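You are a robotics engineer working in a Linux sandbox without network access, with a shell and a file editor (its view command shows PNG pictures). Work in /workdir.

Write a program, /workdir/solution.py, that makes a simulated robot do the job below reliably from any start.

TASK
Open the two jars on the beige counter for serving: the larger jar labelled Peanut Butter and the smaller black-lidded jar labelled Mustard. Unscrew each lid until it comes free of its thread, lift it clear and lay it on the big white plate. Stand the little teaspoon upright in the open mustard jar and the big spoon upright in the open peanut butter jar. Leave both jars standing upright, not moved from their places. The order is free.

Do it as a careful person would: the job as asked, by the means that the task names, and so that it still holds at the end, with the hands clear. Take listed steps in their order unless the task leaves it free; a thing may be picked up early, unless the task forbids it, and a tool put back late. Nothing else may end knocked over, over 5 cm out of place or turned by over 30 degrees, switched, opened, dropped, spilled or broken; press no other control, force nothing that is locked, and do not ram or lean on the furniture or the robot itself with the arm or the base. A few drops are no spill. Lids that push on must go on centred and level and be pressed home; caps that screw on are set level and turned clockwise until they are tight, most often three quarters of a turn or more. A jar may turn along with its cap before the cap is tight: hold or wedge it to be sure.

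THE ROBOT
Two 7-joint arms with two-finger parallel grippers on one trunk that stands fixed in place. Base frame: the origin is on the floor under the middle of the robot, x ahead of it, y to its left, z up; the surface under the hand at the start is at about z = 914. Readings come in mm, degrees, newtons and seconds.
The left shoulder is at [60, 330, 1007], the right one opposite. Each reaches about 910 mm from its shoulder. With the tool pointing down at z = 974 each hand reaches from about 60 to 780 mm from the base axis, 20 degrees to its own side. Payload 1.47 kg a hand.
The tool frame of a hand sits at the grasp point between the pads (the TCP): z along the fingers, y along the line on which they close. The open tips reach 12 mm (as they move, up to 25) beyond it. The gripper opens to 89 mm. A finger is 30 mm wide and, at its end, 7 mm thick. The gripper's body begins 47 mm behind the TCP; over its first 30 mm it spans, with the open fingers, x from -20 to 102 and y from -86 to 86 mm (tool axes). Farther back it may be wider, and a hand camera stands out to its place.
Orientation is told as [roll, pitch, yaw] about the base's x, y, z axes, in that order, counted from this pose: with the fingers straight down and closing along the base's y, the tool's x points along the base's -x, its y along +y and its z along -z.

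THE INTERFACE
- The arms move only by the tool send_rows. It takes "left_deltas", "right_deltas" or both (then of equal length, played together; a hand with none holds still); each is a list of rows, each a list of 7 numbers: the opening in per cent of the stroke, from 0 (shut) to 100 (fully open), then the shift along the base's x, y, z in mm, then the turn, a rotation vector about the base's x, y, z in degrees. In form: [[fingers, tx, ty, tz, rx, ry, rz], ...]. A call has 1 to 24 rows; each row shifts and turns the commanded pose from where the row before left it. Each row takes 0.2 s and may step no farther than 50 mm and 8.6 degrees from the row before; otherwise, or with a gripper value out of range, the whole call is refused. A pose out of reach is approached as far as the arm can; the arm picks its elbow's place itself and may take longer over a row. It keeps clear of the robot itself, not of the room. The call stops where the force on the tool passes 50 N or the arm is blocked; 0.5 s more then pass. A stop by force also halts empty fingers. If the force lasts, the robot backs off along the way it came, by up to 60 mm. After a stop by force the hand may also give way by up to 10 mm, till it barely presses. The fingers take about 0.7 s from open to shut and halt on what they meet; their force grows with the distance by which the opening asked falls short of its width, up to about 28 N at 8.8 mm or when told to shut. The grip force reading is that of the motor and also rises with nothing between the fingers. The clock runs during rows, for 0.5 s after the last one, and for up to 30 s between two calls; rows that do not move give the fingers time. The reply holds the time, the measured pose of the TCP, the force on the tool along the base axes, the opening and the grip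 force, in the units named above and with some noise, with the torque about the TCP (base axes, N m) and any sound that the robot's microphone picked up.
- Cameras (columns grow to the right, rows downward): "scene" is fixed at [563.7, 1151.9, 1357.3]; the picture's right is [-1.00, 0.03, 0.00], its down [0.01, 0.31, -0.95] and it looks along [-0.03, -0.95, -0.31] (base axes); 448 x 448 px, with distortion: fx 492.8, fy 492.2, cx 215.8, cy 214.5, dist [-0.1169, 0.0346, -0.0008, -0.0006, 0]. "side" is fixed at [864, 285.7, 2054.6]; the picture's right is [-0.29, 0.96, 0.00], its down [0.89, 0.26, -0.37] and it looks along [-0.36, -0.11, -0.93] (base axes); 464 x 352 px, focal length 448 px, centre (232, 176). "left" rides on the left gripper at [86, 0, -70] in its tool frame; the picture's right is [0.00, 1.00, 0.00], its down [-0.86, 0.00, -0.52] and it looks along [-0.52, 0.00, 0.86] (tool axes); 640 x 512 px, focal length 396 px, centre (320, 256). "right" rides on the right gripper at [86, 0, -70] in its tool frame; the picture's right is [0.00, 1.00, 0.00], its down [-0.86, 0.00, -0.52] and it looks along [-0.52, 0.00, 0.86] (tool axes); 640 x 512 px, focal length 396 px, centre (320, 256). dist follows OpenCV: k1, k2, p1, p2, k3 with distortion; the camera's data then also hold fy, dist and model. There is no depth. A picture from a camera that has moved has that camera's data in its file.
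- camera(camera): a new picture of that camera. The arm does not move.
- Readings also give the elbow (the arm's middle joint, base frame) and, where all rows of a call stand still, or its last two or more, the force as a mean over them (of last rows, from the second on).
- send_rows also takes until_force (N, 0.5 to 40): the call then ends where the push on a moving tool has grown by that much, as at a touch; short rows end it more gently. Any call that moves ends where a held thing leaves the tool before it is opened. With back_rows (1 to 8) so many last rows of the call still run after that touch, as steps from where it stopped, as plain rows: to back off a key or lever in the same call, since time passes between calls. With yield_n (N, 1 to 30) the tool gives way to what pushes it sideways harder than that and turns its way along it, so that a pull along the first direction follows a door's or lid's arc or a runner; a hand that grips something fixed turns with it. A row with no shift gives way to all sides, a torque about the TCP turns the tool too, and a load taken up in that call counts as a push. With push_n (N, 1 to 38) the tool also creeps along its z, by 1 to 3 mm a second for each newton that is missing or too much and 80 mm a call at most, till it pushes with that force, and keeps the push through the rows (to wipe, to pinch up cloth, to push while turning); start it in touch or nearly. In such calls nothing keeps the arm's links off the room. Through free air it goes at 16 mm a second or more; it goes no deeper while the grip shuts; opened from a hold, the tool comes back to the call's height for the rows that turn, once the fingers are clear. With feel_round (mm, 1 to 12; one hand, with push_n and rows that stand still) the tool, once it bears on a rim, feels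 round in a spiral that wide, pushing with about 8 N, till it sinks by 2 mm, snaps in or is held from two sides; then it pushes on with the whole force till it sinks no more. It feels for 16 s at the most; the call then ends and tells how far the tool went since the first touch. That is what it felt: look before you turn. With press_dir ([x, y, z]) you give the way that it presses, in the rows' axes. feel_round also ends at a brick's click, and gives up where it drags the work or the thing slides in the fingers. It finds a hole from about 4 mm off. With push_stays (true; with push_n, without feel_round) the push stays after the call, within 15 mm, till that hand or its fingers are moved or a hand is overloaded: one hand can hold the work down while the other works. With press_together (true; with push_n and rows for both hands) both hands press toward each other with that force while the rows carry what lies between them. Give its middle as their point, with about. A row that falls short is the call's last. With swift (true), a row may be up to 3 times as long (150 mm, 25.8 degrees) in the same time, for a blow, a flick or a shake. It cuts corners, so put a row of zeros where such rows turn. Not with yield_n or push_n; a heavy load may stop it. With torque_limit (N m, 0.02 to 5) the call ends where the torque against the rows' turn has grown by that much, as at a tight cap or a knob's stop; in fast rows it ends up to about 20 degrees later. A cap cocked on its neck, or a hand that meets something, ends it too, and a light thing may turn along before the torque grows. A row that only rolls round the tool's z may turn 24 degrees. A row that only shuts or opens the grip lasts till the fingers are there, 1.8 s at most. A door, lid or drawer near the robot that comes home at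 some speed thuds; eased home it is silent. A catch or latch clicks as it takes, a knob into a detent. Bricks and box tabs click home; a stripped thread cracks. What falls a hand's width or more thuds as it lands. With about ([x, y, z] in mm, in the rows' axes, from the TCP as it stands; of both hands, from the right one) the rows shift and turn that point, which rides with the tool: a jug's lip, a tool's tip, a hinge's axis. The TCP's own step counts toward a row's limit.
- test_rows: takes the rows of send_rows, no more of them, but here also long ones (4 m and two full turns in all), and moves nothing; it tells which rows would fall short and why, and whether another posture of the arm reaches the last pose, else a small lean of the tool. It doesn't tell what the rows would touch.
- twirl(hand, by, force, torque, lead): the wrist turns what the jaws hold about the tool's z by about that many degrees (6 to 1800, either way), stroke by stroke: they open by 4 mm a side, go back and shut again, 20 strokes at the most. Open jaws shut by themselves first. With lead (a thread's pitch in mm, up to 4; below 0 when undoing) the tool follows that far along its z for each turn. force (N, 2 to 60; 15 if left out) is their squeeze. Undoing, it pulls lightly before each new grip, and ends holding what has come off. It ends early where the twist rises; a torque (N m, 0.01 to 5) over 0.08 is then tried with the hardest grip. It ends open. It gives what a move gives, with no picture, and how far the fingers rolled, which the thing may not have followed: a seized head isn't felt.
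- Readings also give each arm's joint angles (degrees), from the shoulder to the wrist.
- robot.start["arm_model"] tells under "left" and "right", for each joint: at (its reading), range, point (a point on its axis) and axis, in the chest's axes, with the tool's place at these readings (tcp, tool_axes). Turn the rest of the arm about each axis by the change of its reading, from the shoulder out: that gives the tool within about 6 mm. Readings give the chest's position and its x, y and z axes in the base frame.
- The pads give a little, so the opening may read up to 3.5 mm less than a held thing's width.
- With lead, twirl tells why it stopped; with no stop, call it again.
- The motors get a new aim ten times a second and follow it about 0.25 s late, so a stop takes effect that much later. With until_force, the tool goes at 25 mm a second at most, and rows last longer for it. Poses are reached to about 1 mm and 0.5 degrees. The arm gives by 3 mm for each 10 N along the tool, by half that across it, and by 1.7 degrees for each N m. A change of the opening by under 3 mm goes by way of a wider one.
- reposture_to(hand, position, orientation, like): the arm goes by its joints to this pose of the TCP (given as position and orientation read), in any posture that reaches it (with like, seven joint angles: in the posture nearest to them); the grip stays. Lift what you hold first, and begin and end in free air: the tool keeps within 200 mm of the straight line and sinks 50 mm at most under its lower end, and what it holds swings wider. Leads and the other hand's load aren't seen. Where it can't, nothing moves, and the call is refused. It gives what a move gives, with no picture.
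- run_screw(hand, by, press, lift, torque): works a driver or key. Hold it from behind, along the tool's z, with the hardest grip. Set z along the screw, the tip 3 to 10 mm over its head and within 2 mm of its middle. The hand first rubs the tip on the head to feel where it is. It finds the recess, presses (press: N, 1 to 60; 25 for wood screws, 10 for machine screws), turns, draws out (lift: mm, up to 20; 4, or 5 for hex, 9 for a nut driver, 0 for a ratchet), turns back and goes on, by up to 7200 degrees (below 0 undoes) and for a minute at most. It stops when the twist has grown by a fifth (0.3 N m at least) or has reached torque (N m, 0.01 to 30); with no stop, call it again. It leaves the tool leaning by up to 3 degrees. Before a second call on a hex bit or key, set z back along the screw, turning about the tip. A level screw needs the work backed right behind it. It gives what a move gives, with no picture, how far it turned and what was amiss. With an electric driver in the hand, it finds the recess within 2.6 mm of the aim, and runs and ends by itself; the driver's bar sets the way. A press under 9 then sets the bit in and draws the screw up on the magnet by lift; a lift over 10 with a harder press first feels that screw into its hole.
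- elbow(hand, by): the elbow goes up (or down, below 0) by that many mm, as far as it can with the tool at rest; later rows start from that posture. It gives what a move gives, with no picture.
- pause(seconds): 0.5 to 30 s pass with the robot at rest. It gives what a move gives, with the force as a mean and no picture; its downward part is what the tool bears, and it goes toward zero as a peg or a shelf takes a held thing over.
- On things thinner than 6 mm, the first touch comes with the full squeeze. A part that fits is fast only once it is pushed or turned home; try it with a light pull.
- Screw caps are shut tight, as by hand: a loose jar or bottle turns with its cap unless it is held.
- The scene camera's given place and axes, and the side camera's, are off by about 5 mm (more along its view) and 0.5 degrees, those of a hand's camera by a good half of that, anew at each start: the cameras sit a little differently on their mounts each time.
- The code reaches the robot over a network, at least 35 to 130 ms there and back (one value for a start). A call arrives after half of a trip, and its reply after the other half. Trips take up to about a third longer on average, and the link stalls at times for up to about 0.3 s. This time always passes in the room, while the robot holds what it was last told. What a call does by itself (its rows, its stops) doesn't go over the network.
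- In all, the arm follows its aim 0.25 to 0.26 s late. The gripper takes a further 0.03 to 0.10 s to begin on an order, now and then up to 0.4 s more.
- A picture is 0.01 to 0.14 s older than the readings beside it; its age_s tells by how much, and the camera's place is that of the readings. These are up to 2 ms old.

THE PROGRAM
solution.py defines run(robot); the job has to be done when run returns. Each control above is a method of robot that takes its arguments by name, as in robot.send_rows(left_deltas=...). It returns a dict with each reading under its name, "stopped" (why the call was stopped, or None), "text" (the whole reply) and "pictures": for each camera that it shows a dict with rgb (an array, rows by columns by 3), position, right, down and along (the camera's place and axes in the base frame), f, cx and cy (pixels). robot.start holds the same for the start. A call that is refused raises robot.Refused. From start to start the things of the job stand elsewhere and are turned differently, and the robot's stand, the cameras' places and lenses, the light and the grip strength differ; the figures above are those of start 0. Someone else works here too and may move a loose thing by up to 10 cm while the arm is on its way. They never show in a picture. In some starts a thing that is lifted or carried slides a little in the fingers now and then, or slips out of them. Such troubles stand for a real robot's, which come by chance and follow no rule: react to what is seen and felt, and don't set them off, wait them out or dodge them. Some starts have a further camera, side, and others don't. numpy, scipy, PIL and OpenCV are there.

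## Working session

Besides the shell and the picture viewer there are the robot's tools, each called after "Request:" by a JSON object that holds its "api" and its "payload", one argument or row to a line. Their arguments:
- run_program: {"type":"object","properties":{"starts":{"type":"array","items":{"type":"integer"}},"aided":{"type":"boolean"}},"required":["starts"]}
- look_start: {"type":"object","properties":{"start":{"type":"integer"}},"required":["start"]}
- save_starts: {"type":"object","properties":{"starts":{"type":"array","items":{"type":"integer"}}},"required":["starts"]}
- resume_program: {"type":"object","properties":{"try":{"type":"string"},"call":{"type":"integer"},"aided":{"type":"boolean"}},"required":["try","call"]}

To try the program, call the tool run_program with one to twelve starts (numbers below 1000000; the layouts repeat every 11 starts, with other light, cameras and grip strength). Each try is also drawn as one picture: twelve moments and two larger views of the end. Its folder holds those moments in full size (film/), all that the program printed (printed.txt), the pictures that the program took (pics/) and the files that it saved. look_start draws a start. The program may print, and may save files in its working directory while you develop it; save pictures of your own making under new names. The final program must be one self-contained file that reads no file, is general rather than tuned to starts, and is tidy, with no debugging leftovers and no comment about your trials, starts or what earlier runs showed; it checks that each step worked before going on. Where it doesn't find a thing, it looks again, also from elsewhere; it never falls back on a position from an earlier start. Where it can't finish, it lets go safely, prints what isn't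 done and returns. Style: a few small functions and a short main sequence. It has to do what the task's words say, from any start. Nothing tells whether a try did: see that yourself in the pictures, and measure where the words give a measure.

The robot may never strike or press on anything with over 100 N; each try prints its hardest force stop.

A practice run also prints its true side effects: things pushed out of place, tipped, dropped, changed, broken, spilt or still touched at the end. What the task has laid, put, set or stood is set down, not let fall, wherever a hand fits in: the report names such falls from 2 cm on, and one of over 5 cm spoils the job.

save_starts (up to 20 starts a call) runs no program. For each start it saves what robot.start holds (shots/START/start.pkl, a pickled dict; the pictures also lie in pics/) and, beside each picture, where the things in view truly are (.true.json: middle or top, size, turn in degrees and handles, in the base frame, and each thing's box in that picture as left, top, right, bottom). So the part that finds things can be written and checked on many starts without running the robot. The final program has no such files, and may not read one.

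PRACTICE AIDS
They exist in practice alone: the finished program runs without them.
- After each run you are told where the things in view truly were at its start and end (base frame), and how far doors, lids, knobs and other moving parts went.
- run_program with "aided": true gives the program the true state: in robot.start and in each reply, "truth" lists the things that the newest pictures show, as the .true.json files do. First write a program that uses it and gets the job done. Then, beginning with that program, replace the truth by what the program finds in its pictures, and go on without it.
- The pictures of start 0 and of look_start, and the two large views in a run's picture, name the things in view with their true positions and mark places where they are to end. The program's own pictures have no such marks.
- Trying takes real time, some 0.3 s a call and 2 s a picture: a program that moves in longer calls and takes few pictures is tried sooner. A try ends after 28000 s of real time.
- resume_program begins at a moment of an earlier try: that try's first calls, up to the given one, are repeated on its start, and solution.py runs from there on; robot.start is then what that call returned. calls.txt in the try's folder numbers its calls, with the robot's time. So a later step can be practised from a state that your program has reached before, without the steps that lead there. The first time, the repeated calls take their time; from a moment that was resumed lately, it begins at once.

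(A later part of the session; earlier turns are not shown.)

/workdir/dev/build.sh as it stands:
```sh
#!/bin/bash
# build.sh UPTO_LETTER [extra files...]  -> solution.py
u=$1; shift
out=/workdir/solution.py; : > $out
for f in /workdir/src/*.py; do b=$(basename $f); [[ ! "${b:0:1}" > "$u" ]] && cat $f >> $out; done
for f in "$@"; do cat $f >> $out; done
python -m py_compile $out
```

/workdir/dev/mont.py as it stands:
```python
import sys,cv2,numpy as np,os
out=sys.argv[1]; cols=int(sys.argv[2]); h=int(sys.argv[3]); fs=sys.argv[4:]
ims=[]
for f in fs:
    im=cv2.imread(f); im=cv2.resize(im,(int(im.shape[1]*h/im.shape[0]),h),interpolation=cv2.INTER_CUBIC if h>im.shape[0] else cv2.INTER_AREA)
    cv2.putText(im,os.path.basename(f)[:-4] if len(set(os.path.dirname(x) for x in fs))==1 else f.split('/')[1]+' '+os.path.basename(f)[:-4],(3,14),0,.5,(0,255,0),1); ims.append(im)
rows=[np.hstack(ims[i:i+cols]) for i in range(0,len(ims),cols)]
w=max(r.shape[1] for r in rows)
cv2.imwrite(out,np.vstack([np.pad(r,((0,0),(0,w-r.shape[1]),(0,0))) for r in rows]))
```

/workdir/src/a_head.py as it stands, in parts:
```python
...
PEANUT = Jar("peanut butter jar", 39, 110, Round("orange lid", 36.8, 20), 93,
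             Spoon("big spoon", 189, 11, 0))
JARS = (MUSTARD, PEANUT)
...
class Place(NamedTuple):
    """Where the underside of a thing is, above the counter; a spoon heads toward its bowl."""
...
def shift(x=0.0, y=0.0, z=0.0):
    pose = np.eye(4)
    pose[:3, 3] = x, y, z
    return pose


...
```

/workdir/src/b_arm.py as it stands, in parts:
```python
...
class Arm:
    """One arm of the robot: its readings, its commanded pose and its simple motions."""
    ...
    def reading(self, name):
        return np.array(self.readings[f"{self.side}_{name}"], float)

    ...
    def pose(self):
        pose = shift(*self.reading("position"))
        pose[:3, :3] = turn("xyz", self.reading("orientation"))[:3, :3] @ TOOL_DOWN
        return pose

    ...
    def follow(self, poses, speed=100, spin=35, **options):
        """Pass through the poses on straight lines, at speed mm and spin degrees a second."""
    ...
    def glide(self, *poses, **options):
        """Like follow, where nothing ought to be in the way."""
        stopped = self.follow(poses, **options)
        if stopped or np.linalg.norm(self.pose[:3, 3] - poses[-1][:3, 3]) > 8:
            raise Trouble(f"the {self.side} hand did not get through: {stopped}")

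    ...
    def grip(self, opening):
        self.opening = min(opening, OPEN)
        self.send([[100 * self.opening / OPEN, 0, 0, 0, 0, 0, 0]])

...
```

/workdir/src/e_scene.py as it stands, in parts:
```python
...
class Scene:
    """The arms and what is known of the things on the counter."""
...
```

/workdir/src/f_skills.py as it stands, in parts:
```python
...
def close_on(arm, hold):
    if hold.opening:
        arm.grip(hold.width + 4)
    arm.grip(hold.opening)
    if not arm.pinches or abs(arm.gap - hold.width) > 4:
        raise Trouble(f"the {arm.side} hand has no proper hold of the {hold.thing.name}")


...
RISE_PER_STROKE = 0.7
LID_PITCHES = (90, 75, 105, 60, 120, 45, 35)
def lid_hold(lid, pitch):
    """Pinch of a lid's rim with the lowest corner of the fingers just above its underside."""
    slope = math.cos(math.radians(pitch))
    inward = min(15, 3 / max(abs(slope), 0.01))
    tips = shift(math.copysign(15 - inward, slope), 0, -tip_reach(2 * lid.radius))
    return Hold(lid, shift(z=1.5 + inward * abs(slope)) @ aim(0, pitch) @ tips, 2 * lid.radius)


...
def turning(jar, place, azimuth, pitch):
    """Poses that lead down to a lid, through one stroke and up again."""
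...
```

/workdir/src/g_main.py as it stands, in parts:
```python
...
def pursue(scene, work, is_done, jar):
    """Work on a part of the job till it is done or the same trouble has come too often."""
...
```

View /workdir/runs/054_start410/film.png

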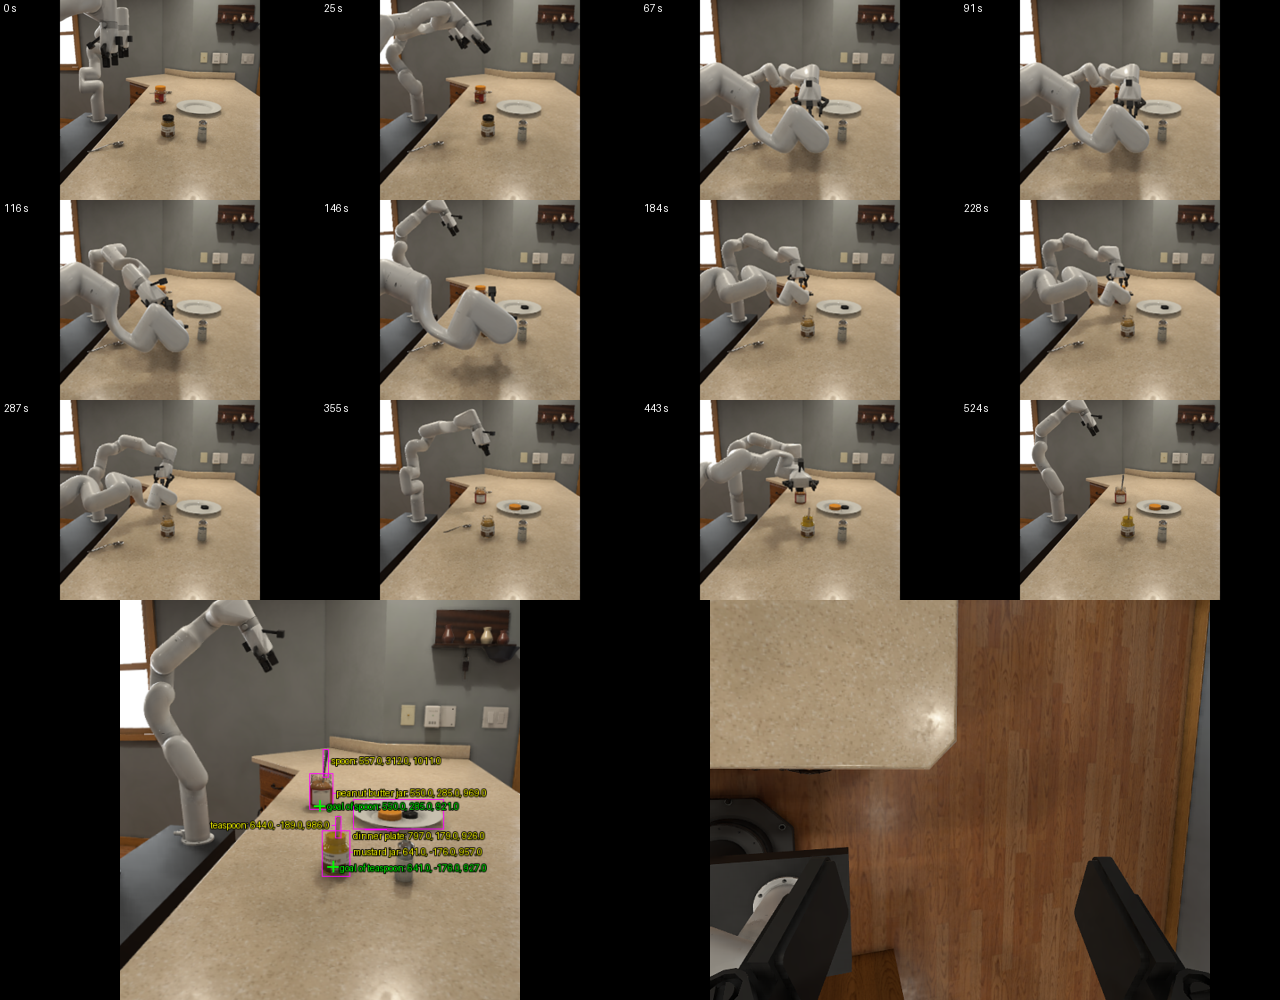

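```bash
cd /workdir; for r in 054_start410 052_start300; do awk '{printf "%s:%s:%s ", $1,$2,substr($4,1,3)}' runs/$r/calls.txt | cut -c1-3200; echo; echo; done; ls runs/054_start410/pics | grep png | tr '\n' ' '
```

```text
1:1.1:pau 2:2.2:pau 3:5.7:rep 4:6.5:sen 5:7.5:pau 6:7.6:cam 7:11.5:rep 8:12.6:pau 9:12.7:cam 10:15.2:rep 11:16.3:pau 12:16.3:cam 13:18.8:rep 14:19.8:pau 15:19.9:cam 16:22.5:rep 17:23.6:pau 18:23.6:cam 19:25.1:rep 20:26.1:pau 21:26.2:cam 22:47.0:rep 23:49.3:rep 24:50.2:rep 25:51.9:rep 26:53.6:rep 27:54.7:pau 28:54.8:cam 29:56.1:sen 30:60.5:sen 31:62.2:sen 32:63.3:pau 33:63.3:cam 34:65.3:sen 35:67.5:sen 36:69.2:sen 37:74.0:sen 38:75.5:sen 39:76.4:sen 40:77.4:sen 41:79.8:sen 42:81.3:sen 43:84.3:sen 44:85.7:sen 45:86.5:sen 46:87.5:sen 47:89.9:sen 48:91.4:sen 49:94.4:sen 50:95.9:sen 51:96.7:sen 52:97.7:sen 53:100.1:sen 54:101.5:sen 55:104.5:sen 56:106.2:sen 57:107.0:sen 58:108.0:sen 59:110.4:sen 60:111.9:sen 61:114.9:sen 62:116.5:sen 63:118.0:sen 64:119.5:sen 65:120.5:sen 66:122.5:sen 67:123.5:sen 68:124.5:rep 69:126.9:rep 70:127.9:pau 71:128.0:cam 72:130.3:sen 73:133.0:sen 74:134.0:sen 75:135.8:sen 76:136.9:sen 77:138.0:pau 78:138.1:cam 79:143.5:rep 80:146.2:rep 81:147.7:rep 82:148.9:rep 83:151.7:rep 84:152.8:pau 85:152.9:cam 86:154.2:sen 87:158.6:sen 88:160.3:sen 89:161.4:pau 90:161.4:cam 91:163.5:sen 92:166.6:sen 93:168.2:sen 94:173.2:sen 95:174.8:sen 96:175.6:sen 97:176.6:sen 98:178.9:sen 99:180.6:sen 100:183.7:sen 101:185.0:sen 102:185.8:sen 103:186.7:sen 104:189.1:sen 105:190.6:sen 106:193.6:sen 107:194.9:sen 108:195.7:sen 109:196.6:sen 110:199.0:sen 111:200.5:sen 112:203.5:sen 113:204.8:sen 114:205.6:sen 115:207.0:sen 116:209.5:sen 117:211.2:sen 118:214.1:sen 119:215.8:sen 120:216.6:sen 121:217.6:sen 122:219.9:sen 123:221.4:sen 124:224.4:sen 125:225.6:sen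 126:226.4:sen 127:228.0:sen 128:230.4:sen 129:232.1:sen 130:235.6:sen 131:237.1:sen 132:237.9:sen 133:239.8:sen 134:242.9:sen 135:244.6:sen 136:247.6:sen 137:249.2:sen 138:250.1:sen 139:251.1:sen 140:253.5:sen 141:255.0:sen 142:258.0:sen 143:259.8:sen 144:260.6:sen 145:262.4:sen 146:264.8:sen 147:266.5:sen 148:270.0:sen 149:271.4:sen 150:272.2:sen 151:273.6:sen 152:276.0:sen 153:277.6:sen 154:280.6:sen 155:282.5:sen 156:283.3:sen 157:285.1:sen 158:287.4:sen 159:289.3:sen 160:292.3:sen 161:293.9:sen 162:294.7:sen 163:296.1:sen 164:298.5:sen 165:300.2:sen 166:303.1:sen 167:304.7:sen 168:306.3:sen 169:307.5:sen 170:308.5:sen 171:310.5:sen 172:311.2:sen 173:312.9:rep 174:315.3:rep 175:318.0:rep 176:319.7:rep 177:320.8:pau 178:320.8:cam 179:323.1:sen 180:325.4:sen 181:326.6:sen 182:328.0:sen 183:329.8:sen 184:330.6:sen 185:331.7:pau 186:331.7:cam 187:335.5:sen 188:336.6:rep 189:338.0:rep 190:339.6:sen 191:340.7:pau 192:341.5:sen 193:343.9:sen 194:349.2:sen 195:351.8:sen 196:353.4:sen 197:355.1:rep 198:357.4:rep 199:359.3:rep 200:360.4:pau 201:360.4:cam 202:363.7:rep 203:364.8:pau 204:364.8:cam 205:370.9:rep 206:371.9:pau 207:372.0:cam 208:373.4:sen 209:374.8:sen 210:375.9:pau 211:376.6:sen 212:379.1:sen 213:380.1:sen 214:381.1:sen 215:383.1:sen 216:384.2:pau 217:384.3:cam 218:387.7:rep 219:388.8:pau 220:388.9:cam 221:391.0:sen 222:392.1:pau 223:392.8:sen 224:398.3:sen 225:403.1:sen 226:407.6:sen 227:408.7:pau 228:409.7:sen 229:410.6:sen 230:412.6:sen 231:413.8:sen 232:414.8:pau 233:414.9:cam 234:417.9:rep 235:419.4:sen 236:420.5:pau 237:420.6:cam 238:427.2:rep 239:428.3:pau 240:428.4:cam 241:42


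1:1.1:pau 2:2.1:pau 3:4.5:rep 4:6.5:rep 5:7.5:pau 6:7.6:cam 7:9.9:rep 8:12.0:rep 9:12.7:sen 10:13.8:pau 11:13.8:cam 12:16.1:rep 13:17.1:pau 14:17.1:cam 15:19.3:rep 16:20.3:pau 17:20.4:cam 18:23.4:rep 19:24.4:pau 20:24.5:cam 21:26.8:rep 22:27.8:pau 23:27.9:cam 24:43.8:rep 25:46.0:rep 26:47.0:rep 27:48.5:rep 28:50.1:rep 29:51.2:pau 30:51.2:cam 31:52.5:sen 32:57.0:sen 33:58.6:sen 34:59.7:pau 35:59.7:cam 36:61.7:sen 37:63.9:sen 38:65.5:sen 39:70.3:sen 40:71.7:sen 41:72.5:sen 42:73.4:sen 43:75.9:sen 44:77.7:sen 45:80.7:sen 46:82.1:sen 47:83.6:sen 48:85.3:sen 49:87.8:sen 50:89.2:sen 51:92.1:sen 52:93.5:sen 53:94.2:sen 54:95.1:sen 55:97.5:sen 56:99.1:sen 57:102.0:sen 58:103.5:sen 59:104.2:sen 60:105.1:sen 61:107.6:sen 62:109.1:sen 63:112.0:sen 64:114.3:sen 65:116.6:sen 66:117.7:sen 67:118.7:sen 68:120.6:sen 69:121.3:sen 70:123.0:rep 71:125.3:rep 72:126.4:pau 73:126.4:cam 74:128.6:sen 75:131.2:sen 76:132.1:sen 77:133.8:sen 78:134.8:sen 79:135.8:pau 80:135.9:cam 81:139.8:rep 82:142.4:rep 83:144.1:rep 84:145.1:rep 85:148.8:rep 86:149.8:pau 87:149.8:cam 88:151.1:sen 89:155.4:sen 90:156.9:sen 91:157.9:pau 92:157.9:cam 93:160.5:sen 94:162.7:sen 95:164.3:sen 96:169.5:sen 97:170.8:sen 98:171.5:sen 99:172.4:sen 100:174.8:sen 101:176.2:sen 102:179.2:sen 103:180.3:sen 104:181.1:sen 105:182.4:sen 106:184.7:sen 107:186.2:sen 108:189.1:sen 109:190.4:sen 110:191.2:sen 111:192.1:sen 112:194.4:sen 113:196.1:sen 114:199.0:sen 115:200.2:sen 116:201.1:sen 117:202.1:sen 118:204.6:sen 119:206.4:sen 120:209.3:sen 121:210.9:sen 122:212.4:sen 123:213.6:sen 124:214.5:sen 125:216.6:sen 126:217.3:sen 127:218.9:rep 128:220.4:rep 129:222.6:rep 130:223.6:pau 131:223.7:cam 132:225.3:sen 133:227.8:sen 134:228.8:sen 135:230.5:sen 136:231.3:sen 137:232.3:pau 138:232.4:cam 139:235.5:sen 140:238.0:rep 141:240.1:rep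 142:241.8:sen 143:242.9:pau 144:243.6:sen 145:245.9:sen 146:251.3:sen 147:253.8:sen 148:255.3:sen 149:256.8:rep 150:258.3:rep 151:260.1:rep 152:261.2:pau 153:261.2:cam 154:263.3:rep 155:264.4:pau 156:264.4:cam 157:269.0:rep 158:270.1:pau 159:270.1:cam 160:271.6:sen 161:273.1:sen 162:274.2:pau 163:274.9:sen 164:277.4:sen 165:278.3:sen 166:279.3:sen 167:281.2:sen 168:282.3:pau 169:282.3:cam 170:285.4:rep 171:286.4:pau 172:287.4:pau 173:288.4:sen 174:290.3:rep 175:291.6:sen 176:292.7:pau 177:292.7:cam 178:295.8:rep 179:297.1:sen 180:298.1:pau 181:298.2:cam 182:300.3:rep 183:301.3:pau 184:301.4:cam 185:303.5:rep 186:304.5:pau 187:304.5:cam 188:307.1:rep 189:308.1:pau 190:308.1:cam 191:309.6:rep 192:310.6:pau 193:310.7:cam 194:322.3:rep 195:323.3:pau 196:323.4:cam 197:326.0:rep 198:327.0:pau 199:327.1:cam 200:328.3:sen 201:329.7:sen 202:330.7:pau 203:331.5:sen 204:333.9:sen 205:334.9:sen 206:335.8:sen 207:337.7:sen 208:338.8:pau 209:338.8:cam 210:341.1:rep 211:342.1:pau 212:342.2:cam 213:344.2:sen 214:345.2:pau 215:350.6:sen 216:355.5:sen 217:358.7:sen 218:359.6:sen 219:360.6:sen 220:362.3:sen 221:363.6:sen 222:364.7:pau 223:364.7:cam 224:366.5:rep 225:367.5:pau 226:367.6:cam 227:373.1:rep 228:374.3:pau 229:374.4:cam 230:375.6:sen 231:377.0:sen 232:378.0:pau 233:378.8:sen 234:381.3:sen 235:382.4:sen 236:384.4:sen 237:385.4:pau 238:385.4:cam 239:387.5:rep 240:389.7:rep 241:392.1:r


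000_left.png 000_right.png 000_scene.png 000_side.png 007_left.png 011_right.png 014_left.png 018_right.png 021_right.png 025_right.png 034_left.png 040_left.png 088_left.png 097_left.png 105_left.png 111_left.png 212_left.png 220_left.png 237_right.png 240_right.png 243_right.png 254_right.png 257_right.png 271_right.png 276_left.png 279_left.png 288_left.png 296_left.png 311_left.png 318_left.png 322_right.png 325_left.png 328_right.png 331_left.png 334_left.png 
```

```bash
cd /workdir; ls runs/052_start300/pics | grep png | sed -n 13,18p; python dev/mont.py dev/m0.png 3 480 runs/054_start410/pics/{105,111}_left.png runs/052_start300/pics/$(ls runs/052_start300/pics | grep png | sed -n 16p) runs/054_start410/film/0{6,7,8}*; python - <<'E'
import glob
for r in sorted(glob.glob('runs/04[0-9]_*')+glob.glob('runs/05[024]_*')):
    try: L=[l.split() for l in open(r+"/calls.txt")]
    except: continue
    L=[l for l in L if len(l)>3]
    n=[l[3] for l in L]; k=0; out=[]
    for x in n+['']:
        if x=='send_rows': k+=1
        else:
            if k>22: out.append((k-10)/6)
            k=0
    print(r[5:],out,end='; ')
E
cat dev/jarwatch.py; grep -h "stroke M" runs/*/printed.txt | tail -20 | cut -c1-220
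```

```text
093_left.png
101_left.png
110_left.png
116_left.png
161_left.png
168_left.png
040_start100 [4.0, 4.0]; 040_start101 [4.0, 4.0]; 040_start102 [4.0, 4.0]; 040_start103 [4.0, 6.0]; 040_start104 [4.0, 4.0]; 040_start105 [4.0, 4.0]; 040_start106 [4.0, 4.0]; 040_start107 [4.0, 4.0]; 040_start108 [4.0, 4.0]; 040_start109 [4.0, 4.0]; 040_start110 [4.0, 4.0]; 041_start102 [4.0, 4.0]; 041_start103 [4.0, 4.0]; 041_start108 [4.0, 4.0]; 042_start103 [4.0, 4.0]; 043_start9 []; 044_start9 []; 045_start9 []; 046_start3 [4.0, 4.0]; 046_start4 [4.0, 4.0]; 046_start6 [4.0, 4.0]; 047_start200 [4.0, 4.0]; 047_start201 [4.0, 4.0]; 047_start202 [4.0, 4.0]; 047_start203 [4.0, 4.0]; 047_start204 [4.0, 4.0]; 047_start205 [4.0, 4.0]; 047_start206 [4.0, 4.0]; 047_start207 [4.0, 4.0]; 047_start208 [5.0, 4.0]; 047_start209 [4.0, 4.0]; 047_start210 [4.0, 4.0]; 048_start208 [5.0, 4.0]; 049_start202 []; 049_start204 []; 049_start207 []; 050_start102 [4.0, 4.0]; 050_start104 [4.0, 4.0]; 050_start203 [4.0, 4.0]; 050_start206 [4.0, 5.0]; 050_start207 [4.0, 4.0]; 050_start208 [4.0, 4.0]; 052_start300 [4.0, 4.0]; 052_start301 [4.0, 4.0]; 052_start302 [4.0, 4.0]; 052_start303 [4.0, 4.0]; 052_start304 [4.0, 4.0]; 052_start305 [4.0, 4.0]; 052_start306 [4.0, 4.0]; 052_start307 [4.0, 4.0]; 052_start308 [4.0, 4.0]; 052_start309 [4.0, 4.0]; 052_start310 [4.0, 4.0]; 054_start400 [4.0, 4.0]; 054_start401 [4.0, 4.0]; 054_start402 [4.0, 4.0]; 054_start403 [4.0, 4.0]; 054_start404 [4.0, 4.0]; 054_start405 [4.0, 4.0]; 054_start406 [4.0, 4.0]; 054_start407 [4.0, 4.0]; 054_start408 [4.0, 4.0]; 054_start409 [4.0, 4.0]; 054_start410 [4.0, 12.0]; # ---- practice only: prints the jars' true places whenever they change
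_send3=Arm.send; _LAST={}
def _send4(self,rows,**k):
    s=_send3(self,rows,**k)
    for t in self.readings.get('truth',[]):
        if t['name'].endswith('jar'):
            now=np.array([*t['centre'],t['yaw'],t['tilt']]); old=_LAST.setdefault(t['name'],now)
            if np.abs(now-old).max()>1.5:
                _LAST[t['name']]=now; o=self.other
                print('   JAR',t['name'][:4],now,self.side,'rows',len(rows),np.sum(rows,0)[1:].round(1),'gap',self.gap,self.reading('finger_force'),'M',self.reading('moment'),'F',self.reading('wrist_force'),'| other gap',o.gap,o.reading('finger_force'),'M',o.reading('moment'),'F',o.reading('wrist_force'))
    return s
Arm.send=_send4
   stroke M [-0.01  0.03 -0.04] F [ 0.3  0.7 -0.4] gap 50.5 [('must', 21.0, [392.0, -294.0, 957.0]), ('lid', -159.0, [392.0, -294.0, 999.0])]
   stroke M [-0.05  0.02 -0.02] F [ 2.2  0.6 -0.1] gap 50.4 [('must', 21.0, [391.0, -294.0, 957.0]), ('lid', -99.0, [391.0, -294.0, 1000.0])]
   stroke M [ 0.01  0.   -0.01] F [ 0.3 -0.6  0.6] gap 51.0 [('must', 21.0, [391.0, -294.0, 957.0]), ('lid', -39.0, [391.0, -294.0, 1000.0])]
   stroke M [-0.03  0.07 -0.06] F [-2.7 -0.9  3.7] gap 72.1 [('pean', 34.0, [350.0, -163.0, 969.0]), ('lid', 93.0, [350.0, -163.0, 1018.0])]
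   stroke M [-0.07  0.29 -0.09] F [-1.3 -1.   0.8] gap 72.9 [('pean', 34.0, [351.0, -162.0, 969.0]), ('lid', 153.0, [351.0, -162.0, 1019.0])]
   stroke M [-0.01  0.02 -0.01] F [-2.5 -0.2  0.7] gap 73.8 [('pean', 34.0, [351.0, -162.0, 969.0]), ('lid', -147.0, [351.0, -162.0, 1019.0])]
   stroke M [-0.07  0.02 -0.05] F [-3.6  0.6  2.5] gap 72.5 [('pean', 34.0, [352.0, -162.0, 969.0]), ('lid', -88.0, [352.0, -162.0, 1020.0])]
   stroke M [-0.02  0.   -0.01] F [-0.4  0.2 -0.1] gap 73.1 [('pean', 34.0, [351.0, -162.0, 969.0]), ('lid', -28.0, [351.0, -162.0, 1022.0])]
   stroke M [-0.07  0.02 -0.06] F [-1.5 -3.5  2.5] gap 50.4 [('must', -15.0, [533.0, 101.0, 957.0]), ('lid', 44.0, [533.0, 101.0, 998.0])]
   stroke M [ 0.09  0.05 -0.06] F [-3.4  0.3 -0.5] gap 51.0 [('must', -15.0, [533.0, 101.0, 957.0]), ('lid', 105.0, [533.0, 101.0, 998.0])]
   stroke M [ 0.01  0.08 -0.02] F [-1.4  0.8 -0.2] gap 50.4 [('must', -15.0, [533.0, 101.0, 959.0]), ('lid', 165.0, [533.0, 101.0, 1001.0])]
   stroke M [ 0.08 -0.01 -0.03] F [-0.2  1.7 -0.5] gap 50.3 [('must', -15.0, [533.0, 101.0, 959.0]), ('lid', -135.0, [533.0, 101.0, 1002.0])]
   stroke M [-0.01 -0.02  0.01] F [ 1.   0.6 -0.9] gap 51.0 [('must', -15.0, [533.0, 102.0, 960.0]), ('lid', -74.0, [533.0, 102.0, 1003.0])]
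   stroke M [ 0.06  0.11 -0.11] F [-5.2  0.5  4.4] gap 72.1 [('pean', -26.0, [565.0, 267.0, 969.0]), ('lid', 33.0, [565.0, 267.0, 1018.0])]
   stroke M [-0.02  0.08 -0.15] F [-3.   0.5 -3.3] gap 73.9 [('pean', -26.0, [566.0, 266.0, 969.0]), ('lid', 94.0, [566.0, 266.0, 1019.0])]
   stroke M [ 0.   -0.02 -0.11] F [-2.1 -1.6 -1.2] gap 73.3 [('pean', -25.0, [565.0, 267.0, 969.0]), ('lid', 154.0, [565.0, 267.0, 1020.0])]
   stroke M [ 0.02  0.08 -0.04] F [-2.9  1.7  2. ] gap 72.3 [('pean', -26.0, [566.0, 266.0, 969.0]), ('lid', -147.0, [566.0, 266.0, 1020.0])]
   stroke M [-0.01  0.01 -0.06] F [-0.3  0.1  1. ] gap 73.3 [('pean', -26.0, [566.0, 267.0, 970.0]), ('lid', -87.0, [566.0, 266.0, 1023.0])]
   stroke M [-0.28 -0.03 -0.03] F [-0.9  0.4 -0.4] gap 50.3 [('must', -136.0, [454.0, -295.0, 957.0]), ('lid', -16.0, [454.0, -295.0, 998.0])]
   stroke M [-0.47 -0.26 -0.08] F [ 0.6 -1.1  3.4] gap 72.7 [('pean', 26.0, [531.0, 280.0, 969.0]), ('lid', 86.0, [531.0, 279.0, 1018.0])]
```

View /workdir/dev/m0.png

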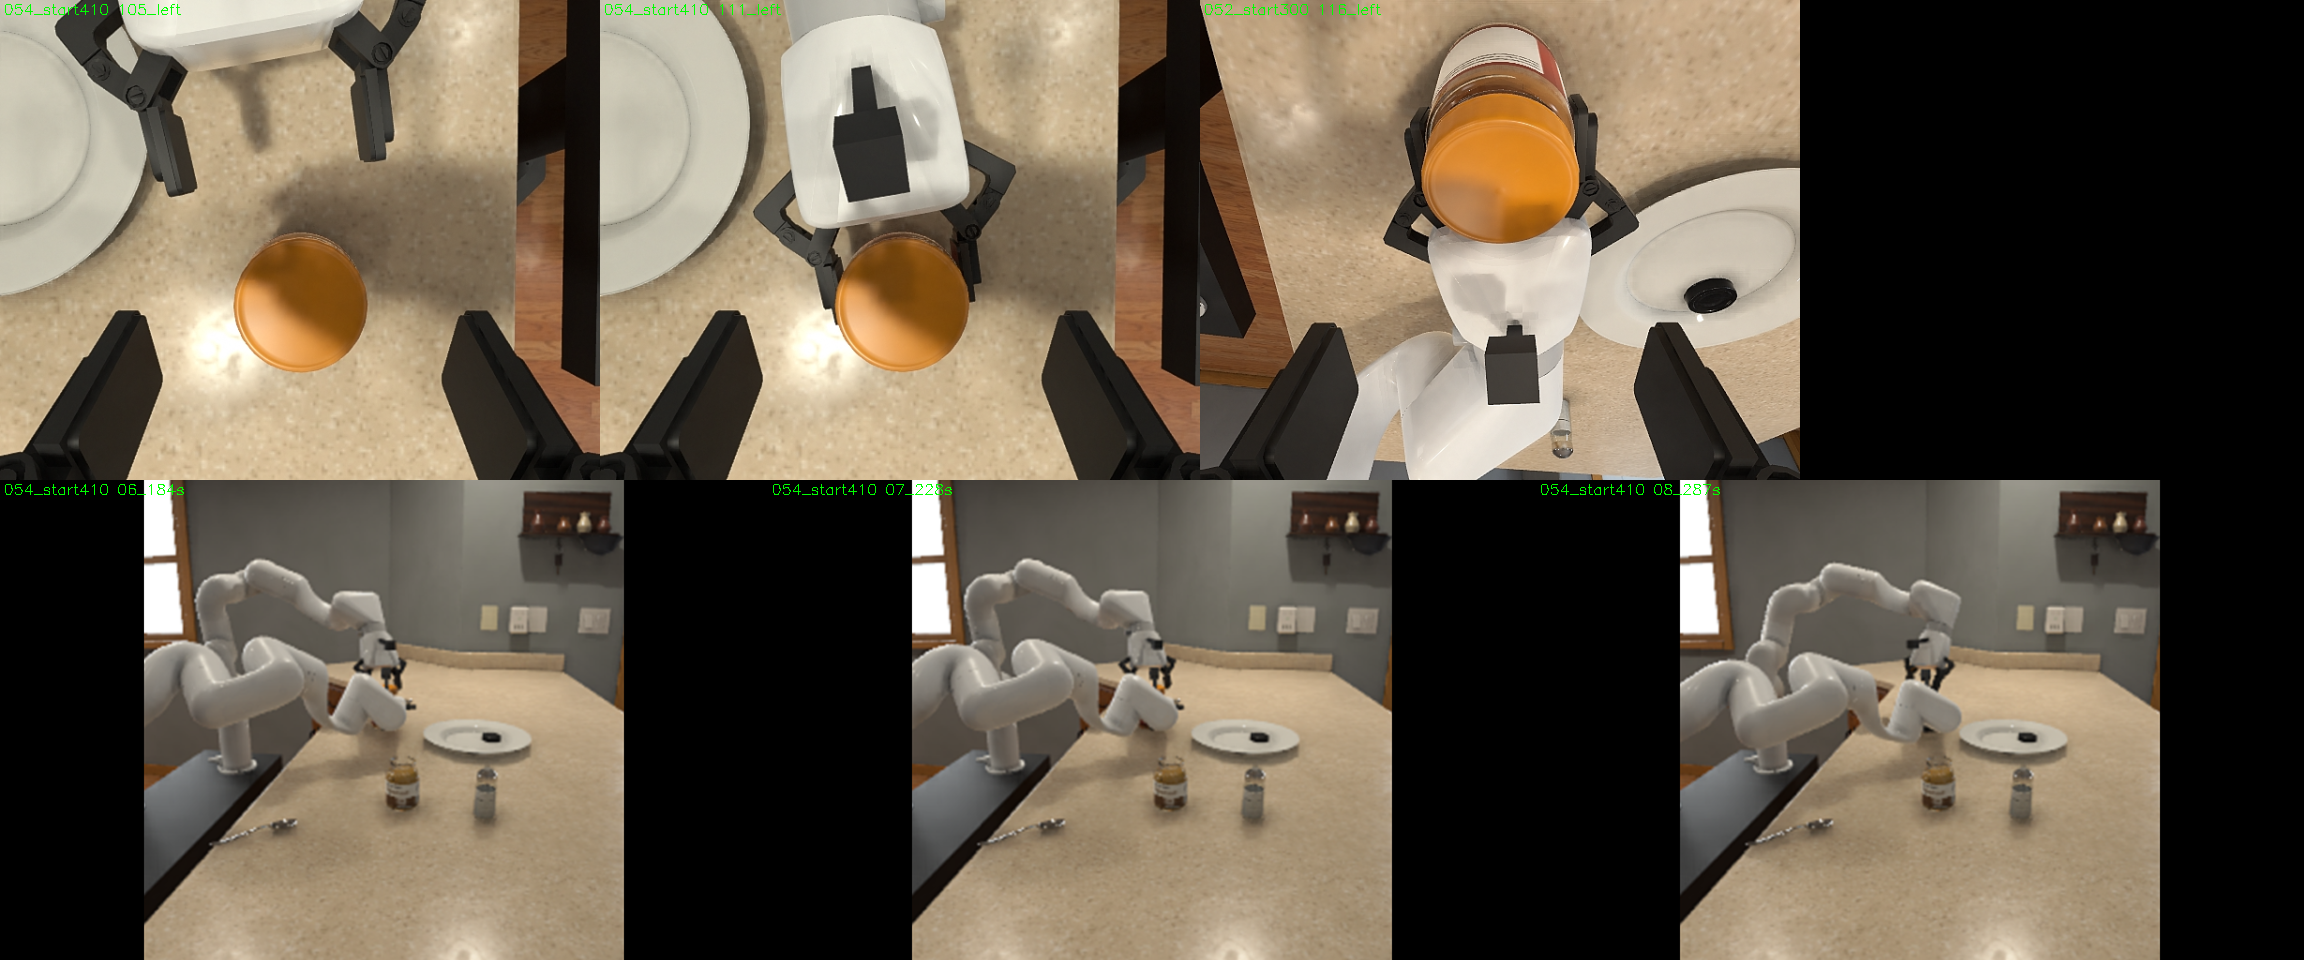

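```bash
cd /workdir; cat > dev/e13.py <<'E'


# ---- practice only: forces and true places during the unscrewing
_send5 = Arm.send; WATCH = []
def _send6(self, rows, **k):
    s = _send5(self, rows, **k)
    if WATCH:
        o = self.other
        T = [(t['name'][:3], t['yaw'], t['tilt'], *t['centre']) for t in self.readings.get('truth', []) if t['name'][:3] in ('lid', 'mus', 'pea') and math.dist(t['centre'][:2], self.pose[:2, 3]) < 50]
        print('  S', len(rows), round(self.opening), int(sum(r[6] for r in rows)), 'stop' if s else '', self.reading('position'), 'gap', self.gap, self.reading('finger_force'), 'M', self.reading('moment'), 'F', self.reading('wrist_force'), '| gap', o.gap, o.reading('finger_force'), 'M', o.reading('moment'), 'F', o.reading('wrist_force'), str(sorted(T)).replace('.0', ''), flush=True)
    return s
Arm.send = _send6
_ttf = turn_till_free
def turn_till_free(arm, hold, stroke):
    WATCH.append(1)
    try: _ttf(arm, hold, stroke)
    finally: WATCH.clear()
def run(robot):
    scene = Scene(robot)
    for jar in JARS: pursue(scene, work_on_lid, lid_is_done, jar)
E
dev/build.sh g dev/trace.py dev/e13.py
```

```text
(no output)
```

Request:
{"api": "run_program", "payload": {
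  "starts": [410],
  "aided": true
}}

```text
start 410: the program ran to its end; ended at 241 s after 137 calls; force stops 0; side effects: none; picture: runs/055_start410/film.png
truly, at the start (base frame, mm): peanut butter jar middle [547.0, 302.0, 969.0], turned -29.0 degrees; dinner plate middle [797.0, 179.0, 926.0], turned 81.0 degrees; mustard jar middle [642.0, -176.0, 957.0], turned -12.0 degrees; teaspoon middle [419.0, -318.0, 921.0], turned 35.0 degrees; spoon middle [517.0, 549.0, 923.0], turned 10.0 degrees; lid middle [547.0, 302.0, 1017.0], turned -29.0 degrees; lid middle [642.0, -176.0, 997.0], turned -12.0 degrees
truly, at the end (base frame, mm): peanut butter jar middle [544.0, 302.0, 969.0], turned -29.0 degrees; dinner plate middle [797.0, 179.0, 926.0], turned 81.0 degrees; mustard jar middle [640.0, -174.0, 957.0], turned -11.0 degrees; teaspoon middle [419.0, -318.0, 921.0], turned 35.0 degrees; spoon middle [517.0, 549.0, 923.0], turned 10.0 degrees; lid middle [765.0, 184.0, 930.0], turned -44.0 degrees; lid middle [837.0, 196.0, 927.0], turned -11.0 degrees; salt shaker middle [785.0, -200.0, 958.0], turned -90.0 degrees
 1.9 -1.6  0. ] [('lid', 150, 1, 545, 302, 1020), ('pea', -29, 1, 545, 302, 969)]
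  S 1 87 0  [ 544.8  301.8 1033.4] gap 87.4 0.0 M [0.02 0.01 0.  ] F [-0.5  0.4  0.1] | gap 76.8 28.0 M [ 0.02 -0.12 -0.01] F [-0.4 -0.7 -0.5] [('lid', 150, 0, 545, 302, 1020), ('pea', -29, 0, 545, 302, 969)]
  S 9 87 -60  [ 546.6  302.  1033.9] gap 87.4 0.1 M [-0.01  0.04  0.02] F [ 0.4 -0.3 -1.3] | gap 76.8 27.8 M [-0.08 -0.1  -0.04] F [-0.9 -1.5 -0.1] [('lid', 150, 0, 545, 302, 1019), ('pea', -29, 0, 545, 302, 969)]
  S 1 0 0  [ 546.3  302.5 1034.3] gap 73.4 27.7 M [ 0.    0.03 -0.01] F [-1.7 -0.7  1.8] | gap 76.8 27.7 M [ 0.03 -0.1   0.04] F [ 1.5 -1.   0.9] [('lid', 150, 0, 546, 301, 1019), ('pea', -29, 0, 546, 301, 969)]
  S 12 0 60  [ 544.5  302.7 1035.1] gap 73.4 27.6 M [ 0.01  0.07 -0.09] F [0.6 0.9 2.8] | gap 76.8 28.3 M [ 0.03 -0.08  0.07] F [ 2.5 -0.7 -0.4] [('lid', -150, 0, 545, 301, 1020), ('pea', -29, 0, 545, 301, 969)]
  S 5 0 0 stop [ 543.9  303.2 1035.1] gap 73.4 27.8 M [ 0.03  0.06 -0.01] F [-1.6  0.6 -2. ] | gap 76.8 27.6 M [ 0.   -0.05  0.04] F [ 0.1 -0.2 -0.1] [('lid', -150, 0, 545, 302, 1020), ('pea', -29, 0, 545, 302, 969)]
  S 1 0 0  [ 544.8  303.1 1035.2] gap 73.4 27.8 M [-0.02  0.18 -0.03] F [-3.6 -0.4  0.2] | gap 76.8 28.1 M [-0.02  0.    0.01] F [ 2.5 -0.3  0.2] [('lid', -150, 0, 545, 302, 1020), ('pea', -29, 0, 545, 302, 969)]
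  S 1 87 0  [ 545.5  303.  1034.7] gap 87.6 0.0 M [ 0.   -0.01  0.02] F [-0.5  0.   0.6] | gap 76.8 28.1 M [ 0.   -0.14 -0.04] F [ 1.8 -1.4  0.2] [('lid', -150, 0, 545, 302, 1020), ('pea', -29, 0, 545, 302, 969)]
  S 9 87 -60  [ 546.6  303.5 1033.8] gap 87.6 0.0 M [ 0.    0.01 -0.01] F [ 0.3  1.1 -0.3] | gap 76.8 27.2 M [ 0.06 -0.11  0.05] F [-0.4 -0.1 -0.3] [('lid', -150, 0, 545, 302, 1020), ('pea', -29, 0, 545, 302, 969)]
  S 1 0 0  [ 546.2  303.6 1033.9] gap 72.9 27.9 M [0.03 0.02 0.03] F [-1.4  0.7  3. ] | gap 76.8 27.7 M [ 0.06 -0.12  0.04] F [ 1.9 -0.8  0.6] [('lid', -149, 0, 545, 301, 1020), ('pea', -29, 0, 545, 301, 969)]
  S 12 0 60  [ 544.5  303.1 1034.7] gap 72.9 27.7 M [ 0.05  0.02 -0.02] F [-1.7  0.9 -0.9] | gap 76.8 28.5 M [ 0.02 -0.01 -0.03] F [ 1.8 -1.7 -0.4] [('lid', -89, 0, 546, 301, 1021), ('pea', -29, 0, 545, 301, 969)]
  S 5 0 0  [ 544.8  302.7 1041.9] gap 72.9 28.4 M [ 0.03  0.   -0.02] F [-2.6  0.1  0. ] | gap 76.8 28.3 M [ 0.01 -0.09 -0.02] F [ 2.  -1.3  0. ] [('lid', -89, 0, 546, 301, 1028), ('pea', -29, 0, 545, 301, 969)]
[240] put_down left [764.0, 185.0, 6.0, 345.0] ->  cpu 0.3 z 1034.2 gap 87.0
```

```bash
cd /workdir; dev/build.sh g; cat runs/055_start410/printed.txt | tr -s ' ' | awk 'NR<6 || /peanut|pea/' | cut -c1-260 | head -48
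```

```text
[26] plan_unscrewing mustard jar -> <left [300, 35] merit -54.1><right [100, 16] merit -16.6> cpu 2.9 
 S 1 0 0 [ 641.6 -164.5 1016.1] gap 49.8 27.5 M [ 0. 0.05 -0.04] F [-2.7 0.4 -0.6] | gap 58.8 27.6 M [ 0.01 0.03 -0.06] F [ 2.3 -1.2 -0.2] [('lid', -12, 0, 642, -176, 997), ('mus', -12, 0, 641, -176, 957)]
 S 21 0 59 [ 630.4 -170. 1016.8] gap 49.8 27.8 M [ 0.01 -0.08 -0.03] F [-0.6 0.7 -0.3] | gap 58.8 27.7 M [0.05 0.01 0.02] F [ 0.2 1.6 -0.2] [('lid', 49, 0, 641, -176, 998), ('mus', -11, 0, 641, -176, 957)]
 S 5 0 0 stop [ 630.8 -170.2 1016.8] gap 49.8 27.3 M [ 0. -0.01 0.01] F [ 0.6 -0.6 -0.7] | gap 58.8 28.5 M [-0.03 -0.01 -0.01] F [0.3 0.8 0.4] [('lid', 48, 0, 641, -176, 998), ('mus', -11, 0, 641, -176, 957)]
 S 1 0 0 [ 630.8 -170.8 1017. ] gap 49.8 27.4 M [ 0.04 0.02 -0.04] F [ 0.4 2.5 -0.6] | gap 58.8 27.7 M [ 0.13 -0.03 0.06] F [-0.1 -1.9 0.6] [('lid', 48, 0, 641, -177, 998), ('mus', -11, 0, 641, -176, 957)]
[139] plan_unscrewing peanut butter jar -> <left [270, 60] merit -20.6><right [100, 10] merit -9.2> cpu 2.6 
 S 1 0 0 [ 546.2 304.4 1031.7] gap 73.4 27.4 M [ 0.01 -0.05 0.01] F [0.2 0.2 2.5] | gap 76.8 28.5 M [ 0.06 -0.09 -0.01] F [-0.6 1.2 -0.3] [('lid', -29, 0, 545, 303, 1017), ('pea', -29, 0, 545, 303, 969)]
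 S 22 0 60 [ 545.1 303.9 1032.2] gap 73.4 27.8 M [-0.04 0.03 -0.08] F [-3. 1.3 4.5] | gap 76.8 28.3 M [-0.08 0.13 -0.01] F [ 2.6 -0.3 0.1] [('lid', 31, 0, 546, 302, 1018), ('pea', -29, 0, 546, 302, 969)]
 S 5 0 0 stop [ 545.3 303.8 1032.3] gap 73.4 28.2 M [ 0.03 0.01 -0.07] F [-2.8 1.6 0.4] | gap 76.8 27.6 M [ 0.01 0.09 -0.01] F [ 0.8 -0.2 -0.2] [('lid', 31, 0, 546, 302, 1018), ('pea', -29, 0, 546, 302, 969)]
 S 1 0 0 [ 545.5 303.5 1032.3] gap 73.4 28.4 M [ 0.14 -0.23 -0.02] F [-0.9 2.8 0.1] | gap 76.8 28.2 M [0.01 0.18 0.09] F [ 0.9 -1.9 1. ] [('lid', 31, 0, 546, 302, 1018), ('pea', -29, 0, 546, 302, 969)]
 S 1 87 0 [ 544.7 302.3 1031.5] gap 87.7 0.0 M [ 0.03 -0.01 -0.02] F [-0.4 0.3 0. ] | gap 76.8 27.6 M [-0.04 0.04 -0.05] F [-0.6 -1.7 0.7] [('lid', 31, 0, 546, 302, 1018), ('pea', -29, 0, 546, 302, 969)]
 S 9 87 -60 [ 546.9 303.6 1032.8] gap 87.7 0.1 M [0. 0. 0.01] F [ 0.1 -0.3 -0.4] | gap 76.8 27.3 M [0.06 0.02 0.06] F [-0.5 -0.3 -0.6] [('lid', 31, 0, 546, 302, 1018), ('pea', -29, 0, 546, 302, 969)]
 S 1 0 0 [ 546.8 303.5 1032.4] gap 72.8 27.8 M [-0.02 0.05 -0.03] F [-0.3 -1.3 0.8] | gap 76.8 28.3 M [-0.03 0. -0.03] F [ 1.1 -0.2 -0.3] [('lid', 31, 0, 546, 302, 1018), ('pea', -29, 0, 546, 302, 969)]
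 S 12 0 60 [ 545.3 303.5 1033.1] gap 72.8 28.3 M [ 0.02 -0.04 -0.08] F [ 2.2 0.2 -1.9] | gap 76.8 28.0 M [ 0.02 -0.01 0.06] F [-1. -1.2 1. ] [('lid', 91, 0, 546, 302, 1019), ('pea', -29, 0, 546, 302, 969)]
 S 5 0 0 stop [ 544.7 303.6 1033.1] gap 72.8 27.7 M [ 0. 0.02 -0.08] F [0.2 0.3 0. ] | gap 76.8 28.3 M [ 0. -0.04 0.07] F [ 0.7 0.2 -1. ] [('lid', 91, 0, 545, 302, 1019), ('pea', -29, 0, 545, 302, 969)]
 S 1 0 0 [ 544.5 303.4 1033.1] gap 72.8 27.7 M [-0.28 0.31 -0.04] F [-2. -1. 1.8] | gap 76.8 27.3 M [0.14 0. 0.05] F [1.1 0.7 0.1] [('lid', 91, 0, 545, 302, 1019), ('pea', -29, 0, 545, 302, 969)]
 S 1 87 0 [ 544.5 303.4 1032.5] gap 87.0 0.0 M [ 0.01 -0.01 0.02] F [-0.4 0. -0.4] | gap 76.8 28.0 M [ 0. 0.06 -0.06] F [ 0. -0.7 0.4] [('lid', 91, 0, 545, 302, 1019), ('pea', -29, 0, 545, 302, 969)]
 S 9 87 -60 [ 545.6 303.7 1032.5] gap 87.0 0.0 M [ 0.02 -0.01 -0.01] F [ 0. -0.3 -0.1] | gap 76.8 28.2 M [-0.03 0.05 0.02] F [-0.5 -1.3 -0.4] [('lid', 91, 0, 545, 302, 1019), ('pea', -29, 0, 545, 302, 969)]
 S 1 0 0 [ 545.8 303.5 1032.6] gap 73.1 27.7 M [-0.02 -0.03 0.03] F [-0.8 0.4 -1.1] | gap 76.8 28.1 M [-0.08 -0.06 -0.02] F [-0.1 0.1 0.4] [('lid', 91, 0, 545, 302, 1019), ('pea', -29, 0, 545, 302, 969)]
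 S 12 0 60 [ 544. 302.8 1033.4] gap 73.1 27.5 M [ 0.01 -0.21 -0.05] F [0.2 1.5 2.7] | gap 76.8 28.4 M [-0.04 0.05 -0.01] F [-2. -2.5 -0.6] [('lid', 150, 0, 545, 302, 1020), ('pea', -29, 0, 545, 302, 969)]
 S 5 0 0 stop [ 544. 303. 1033.4] gap 73.1 28.0 M [ 0.01 -0.17 -0.02] F [ 0.8 0.1 -1.5] | gap 76.8 27.6 M [-0.03 0. -0.04] F [-1. -1.4 -0.8] [('lid', 150, 0, 545, 302, 1020), ('pea', -29, 0, 545, 302, 969)]
 S 1 0 0 [ 545. 302.4 1033.5] gap 73.1 28.1 M [ 0.13 -0.33 0.04] F [-0.3 2.9 -0.3] | gap 76.8 27.8 M [ 0.1 0.3 -0.01] F [ 1.9 -1.6 0. ] [('lid', 150, 1, 545, 302, 1020), ('pea', -29, 1, 545, 302, 969)]
 S 1 87 0 [ 544.8 301.8 1033.4] gap 87.4 0.0 M [0.02 0.01 0. ] F [-0.5 0.4 0.1] | gap 76.8 28.0 M [ 0.02 -0.12 -0.01] F [-0.4 -0.7 -0.5] [('lid', 150, 0, 545, 302, 1020), ('pea', -29, 0, 545, 302, 969)]
 S 9 87 -60 [ 546.6 302. 1033.9] gap 87.4 0.1 M [-0.01 0.04 0.02] F [ 0.4 -0.3 -1.3] | gap 76.8 27.8 M [-0.08 -0.1 -0.04] F [-0.9 -1.5 -0.1] [('lid', 150, 0, 545, 302, 1019), ('pea', -29, 0, 545, 302, 969)]
 S 1 0 0 [ 546.3 302.5 1034.3] gap 73.4 27.7 M [ 0. 0.03 -0.01] F [-1.7 -0.7 1.8] | gap 76.8 27.7 M [ 0.03 -0.1 0.04] F [ 1.5 -1. 0.9] [('lid', 150, 0, 546, 301, 1019), ('pea', -29, 0, 546, 301, 969)]
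 S 12 0 60 [ 544.5 302.7 1035.1] gap 73.4 27.6 M [ 0.01 0.07 -0.09] F [0.6 0.9 2.8] | gap 76.8 28.3 M [ 0.03 -0.08 0.07] F [ 2.5 -0.7 -0.4] [('lid', -150, 0, 545, 301, 1020), ('pea', -29, 0, 545, 301, 969)]
 S 5 0 0 stop [ 543.9 303.2 1035.1] gap 73.4 27.8 M [ 0.03 0.06 -0.01] F [-1.6 0.6 -2. ] | gap 76.8 27.6 M [ 0. -0.05 0.04] F [ 0.1 -0.2 -0.1] [('lid', -150, 0, 545, 302, 1020), ('pea', -29, 0, 545, 302, 969)]
 S 1 0 0 [ 544.8 303.1 1035.2] gap 73.4 27.8 M [-0.02 0.18 -0.03] F [-3.6 -0.4 0.2] | gap 76.8 28.1 M [-0.02 0. 0.01] F [ 2.5 -0.3 0.2] [('lid', -150, 0, 545, 302, 1020), ('pea', -29, 0, 545, 302, 969)]
 S 1 87 0 [ 545.5 303. 1034.7] gap 87.6 0.0 M [ 0. -0.01 0.02] F [-0.5 0. 0.6] | gap 76.8 28.1 M [ 0. -0.14 -0.04] F [ 1.8 -1.4 0.2] [('lid', -150, 0, 545, 302, 1020), ('pea', -29, 0, 545, 302, 969)]
 S 9 87 -60 [ 546.6 303.5 1033.8] gap 87.6 0.0 M [ 0. 0.01 -0.01] F [ 0.3 1.1 -0.3] | gap 76.8 27.2 M [ 0.06 -0.11 0.05] F [-0.4 -0.1 -0.3] [('lid', -150, 0, 545, 302, 1020), ('pea', -29, 0, 545, 302, 969)]
 S 1 0 0 [ 546.2 303.6 1033.9] gap 72.9 27.9 M [0.03 0.02 0.03] F [-1.4 0.7 3. ] | gap 76.8 27.7 M [ 0.06 -0.12 0.04] F [ 1.9 -0.8 0.6] [('lid', -149, 0, 545, 301, 1020), ('pea', -29, 0, 545, 301, 969)]
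 S 12 0 60 [ 544.5 303.1 1034.7] gap 72.9 27.7 M [ 0.05 0.02 -0.02] F [-1.7 0.9 -0.9] | gap 76.8 28.5 M [ 0.02 -0.01 -0.03] F [ 1.8 -1.7 -0.4] [('lid', -89, 0, 546, 301, 1021), ('pea', -29, 0, 545, 301, 969)]
 S 5 0 0 [ 544.8 302.7 1041.9] gap 72.9 28.4 M [ 0.03 0. -0.02] F [-2.6 0.1 0. ] | gap 76.8 28.3 M [ 0.01 -0.09 -0.02] F [ 2. -1.3 0. ] [('lid', -89, 0, 546, 301, 1028), ('pea', -29, 0, 545, 301, 969)]
```

```bash
cd /workdir; head -c 200 dev/st0.py; echo; cat > dev/e14.py <<'E'


def run(robot):
    print(robot.start['text']); print([(t['name'], t['yaw'], t['tilt'], t['centre']) for t in robot.start.get('truth', [])])
    scene = Scene(robot); arm = scene.arms[0]; arm.opening = 0; arm.other.opening = 0
    P = arm.pose; pitch = min(LID_PITCHES, key=lambda p: np.abs((P @ np.linalg.inv(lid_hold(PEANUT.lid, p).grip))[2, :3] - (0, 0, 1)).max())
    hold = lid_hold(PEANUT.lid, pitch); F = P @ np.linalg.inv(hold.grip); az = round((math.degrees(math.atan2(F[1, 0], F[0, 0])) - 30) / 15) * 15
    print(pitch, az, F[:3, 3])
    stroke = turning(PEANUT, Place(F[0, 3], F[1, 3], PEANUT.lid_seat), az, pitch)[2:-2]
    WATCH.append(1)
    arm.follow([shift(z=3.5) @ stroke[-1]])
    for count in range(5, 9):
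        rises = RISE_PER_STROKE * np.minimum(np.linspace(count, count + 1, len(stroke)), 6)
        poses = [shift(z=rise) @ pose for rise, pose in zip(rises, stroke)]
        arm.grip(arm.gap + 14); arm.glide(*poses[::-1], spin=40); close_on(arm, hold)
        arm.glide(*poses[1:], spin=30)
        if not arm.follow([shift(z=7) @ poses[-1]], speed=8, until_force=3.5): return
        arm.follow([poses[-1]])
E
dev/build.sh g dev/st0.py dev/trace.py dev/e13.py dev/e14.py
```

```text
ST0={'arm_model': {'left': {'at': [54.41, -23.51, -9.83, 79.68, -4.68, 123.44, -137.21], 'range': [[-175.0, 175.0], [-116.0, 118.0], [-175.0, 175.0], [-3.0, 181.0], [-175.0, 175.0], [-95.0, 178.0], [-
```

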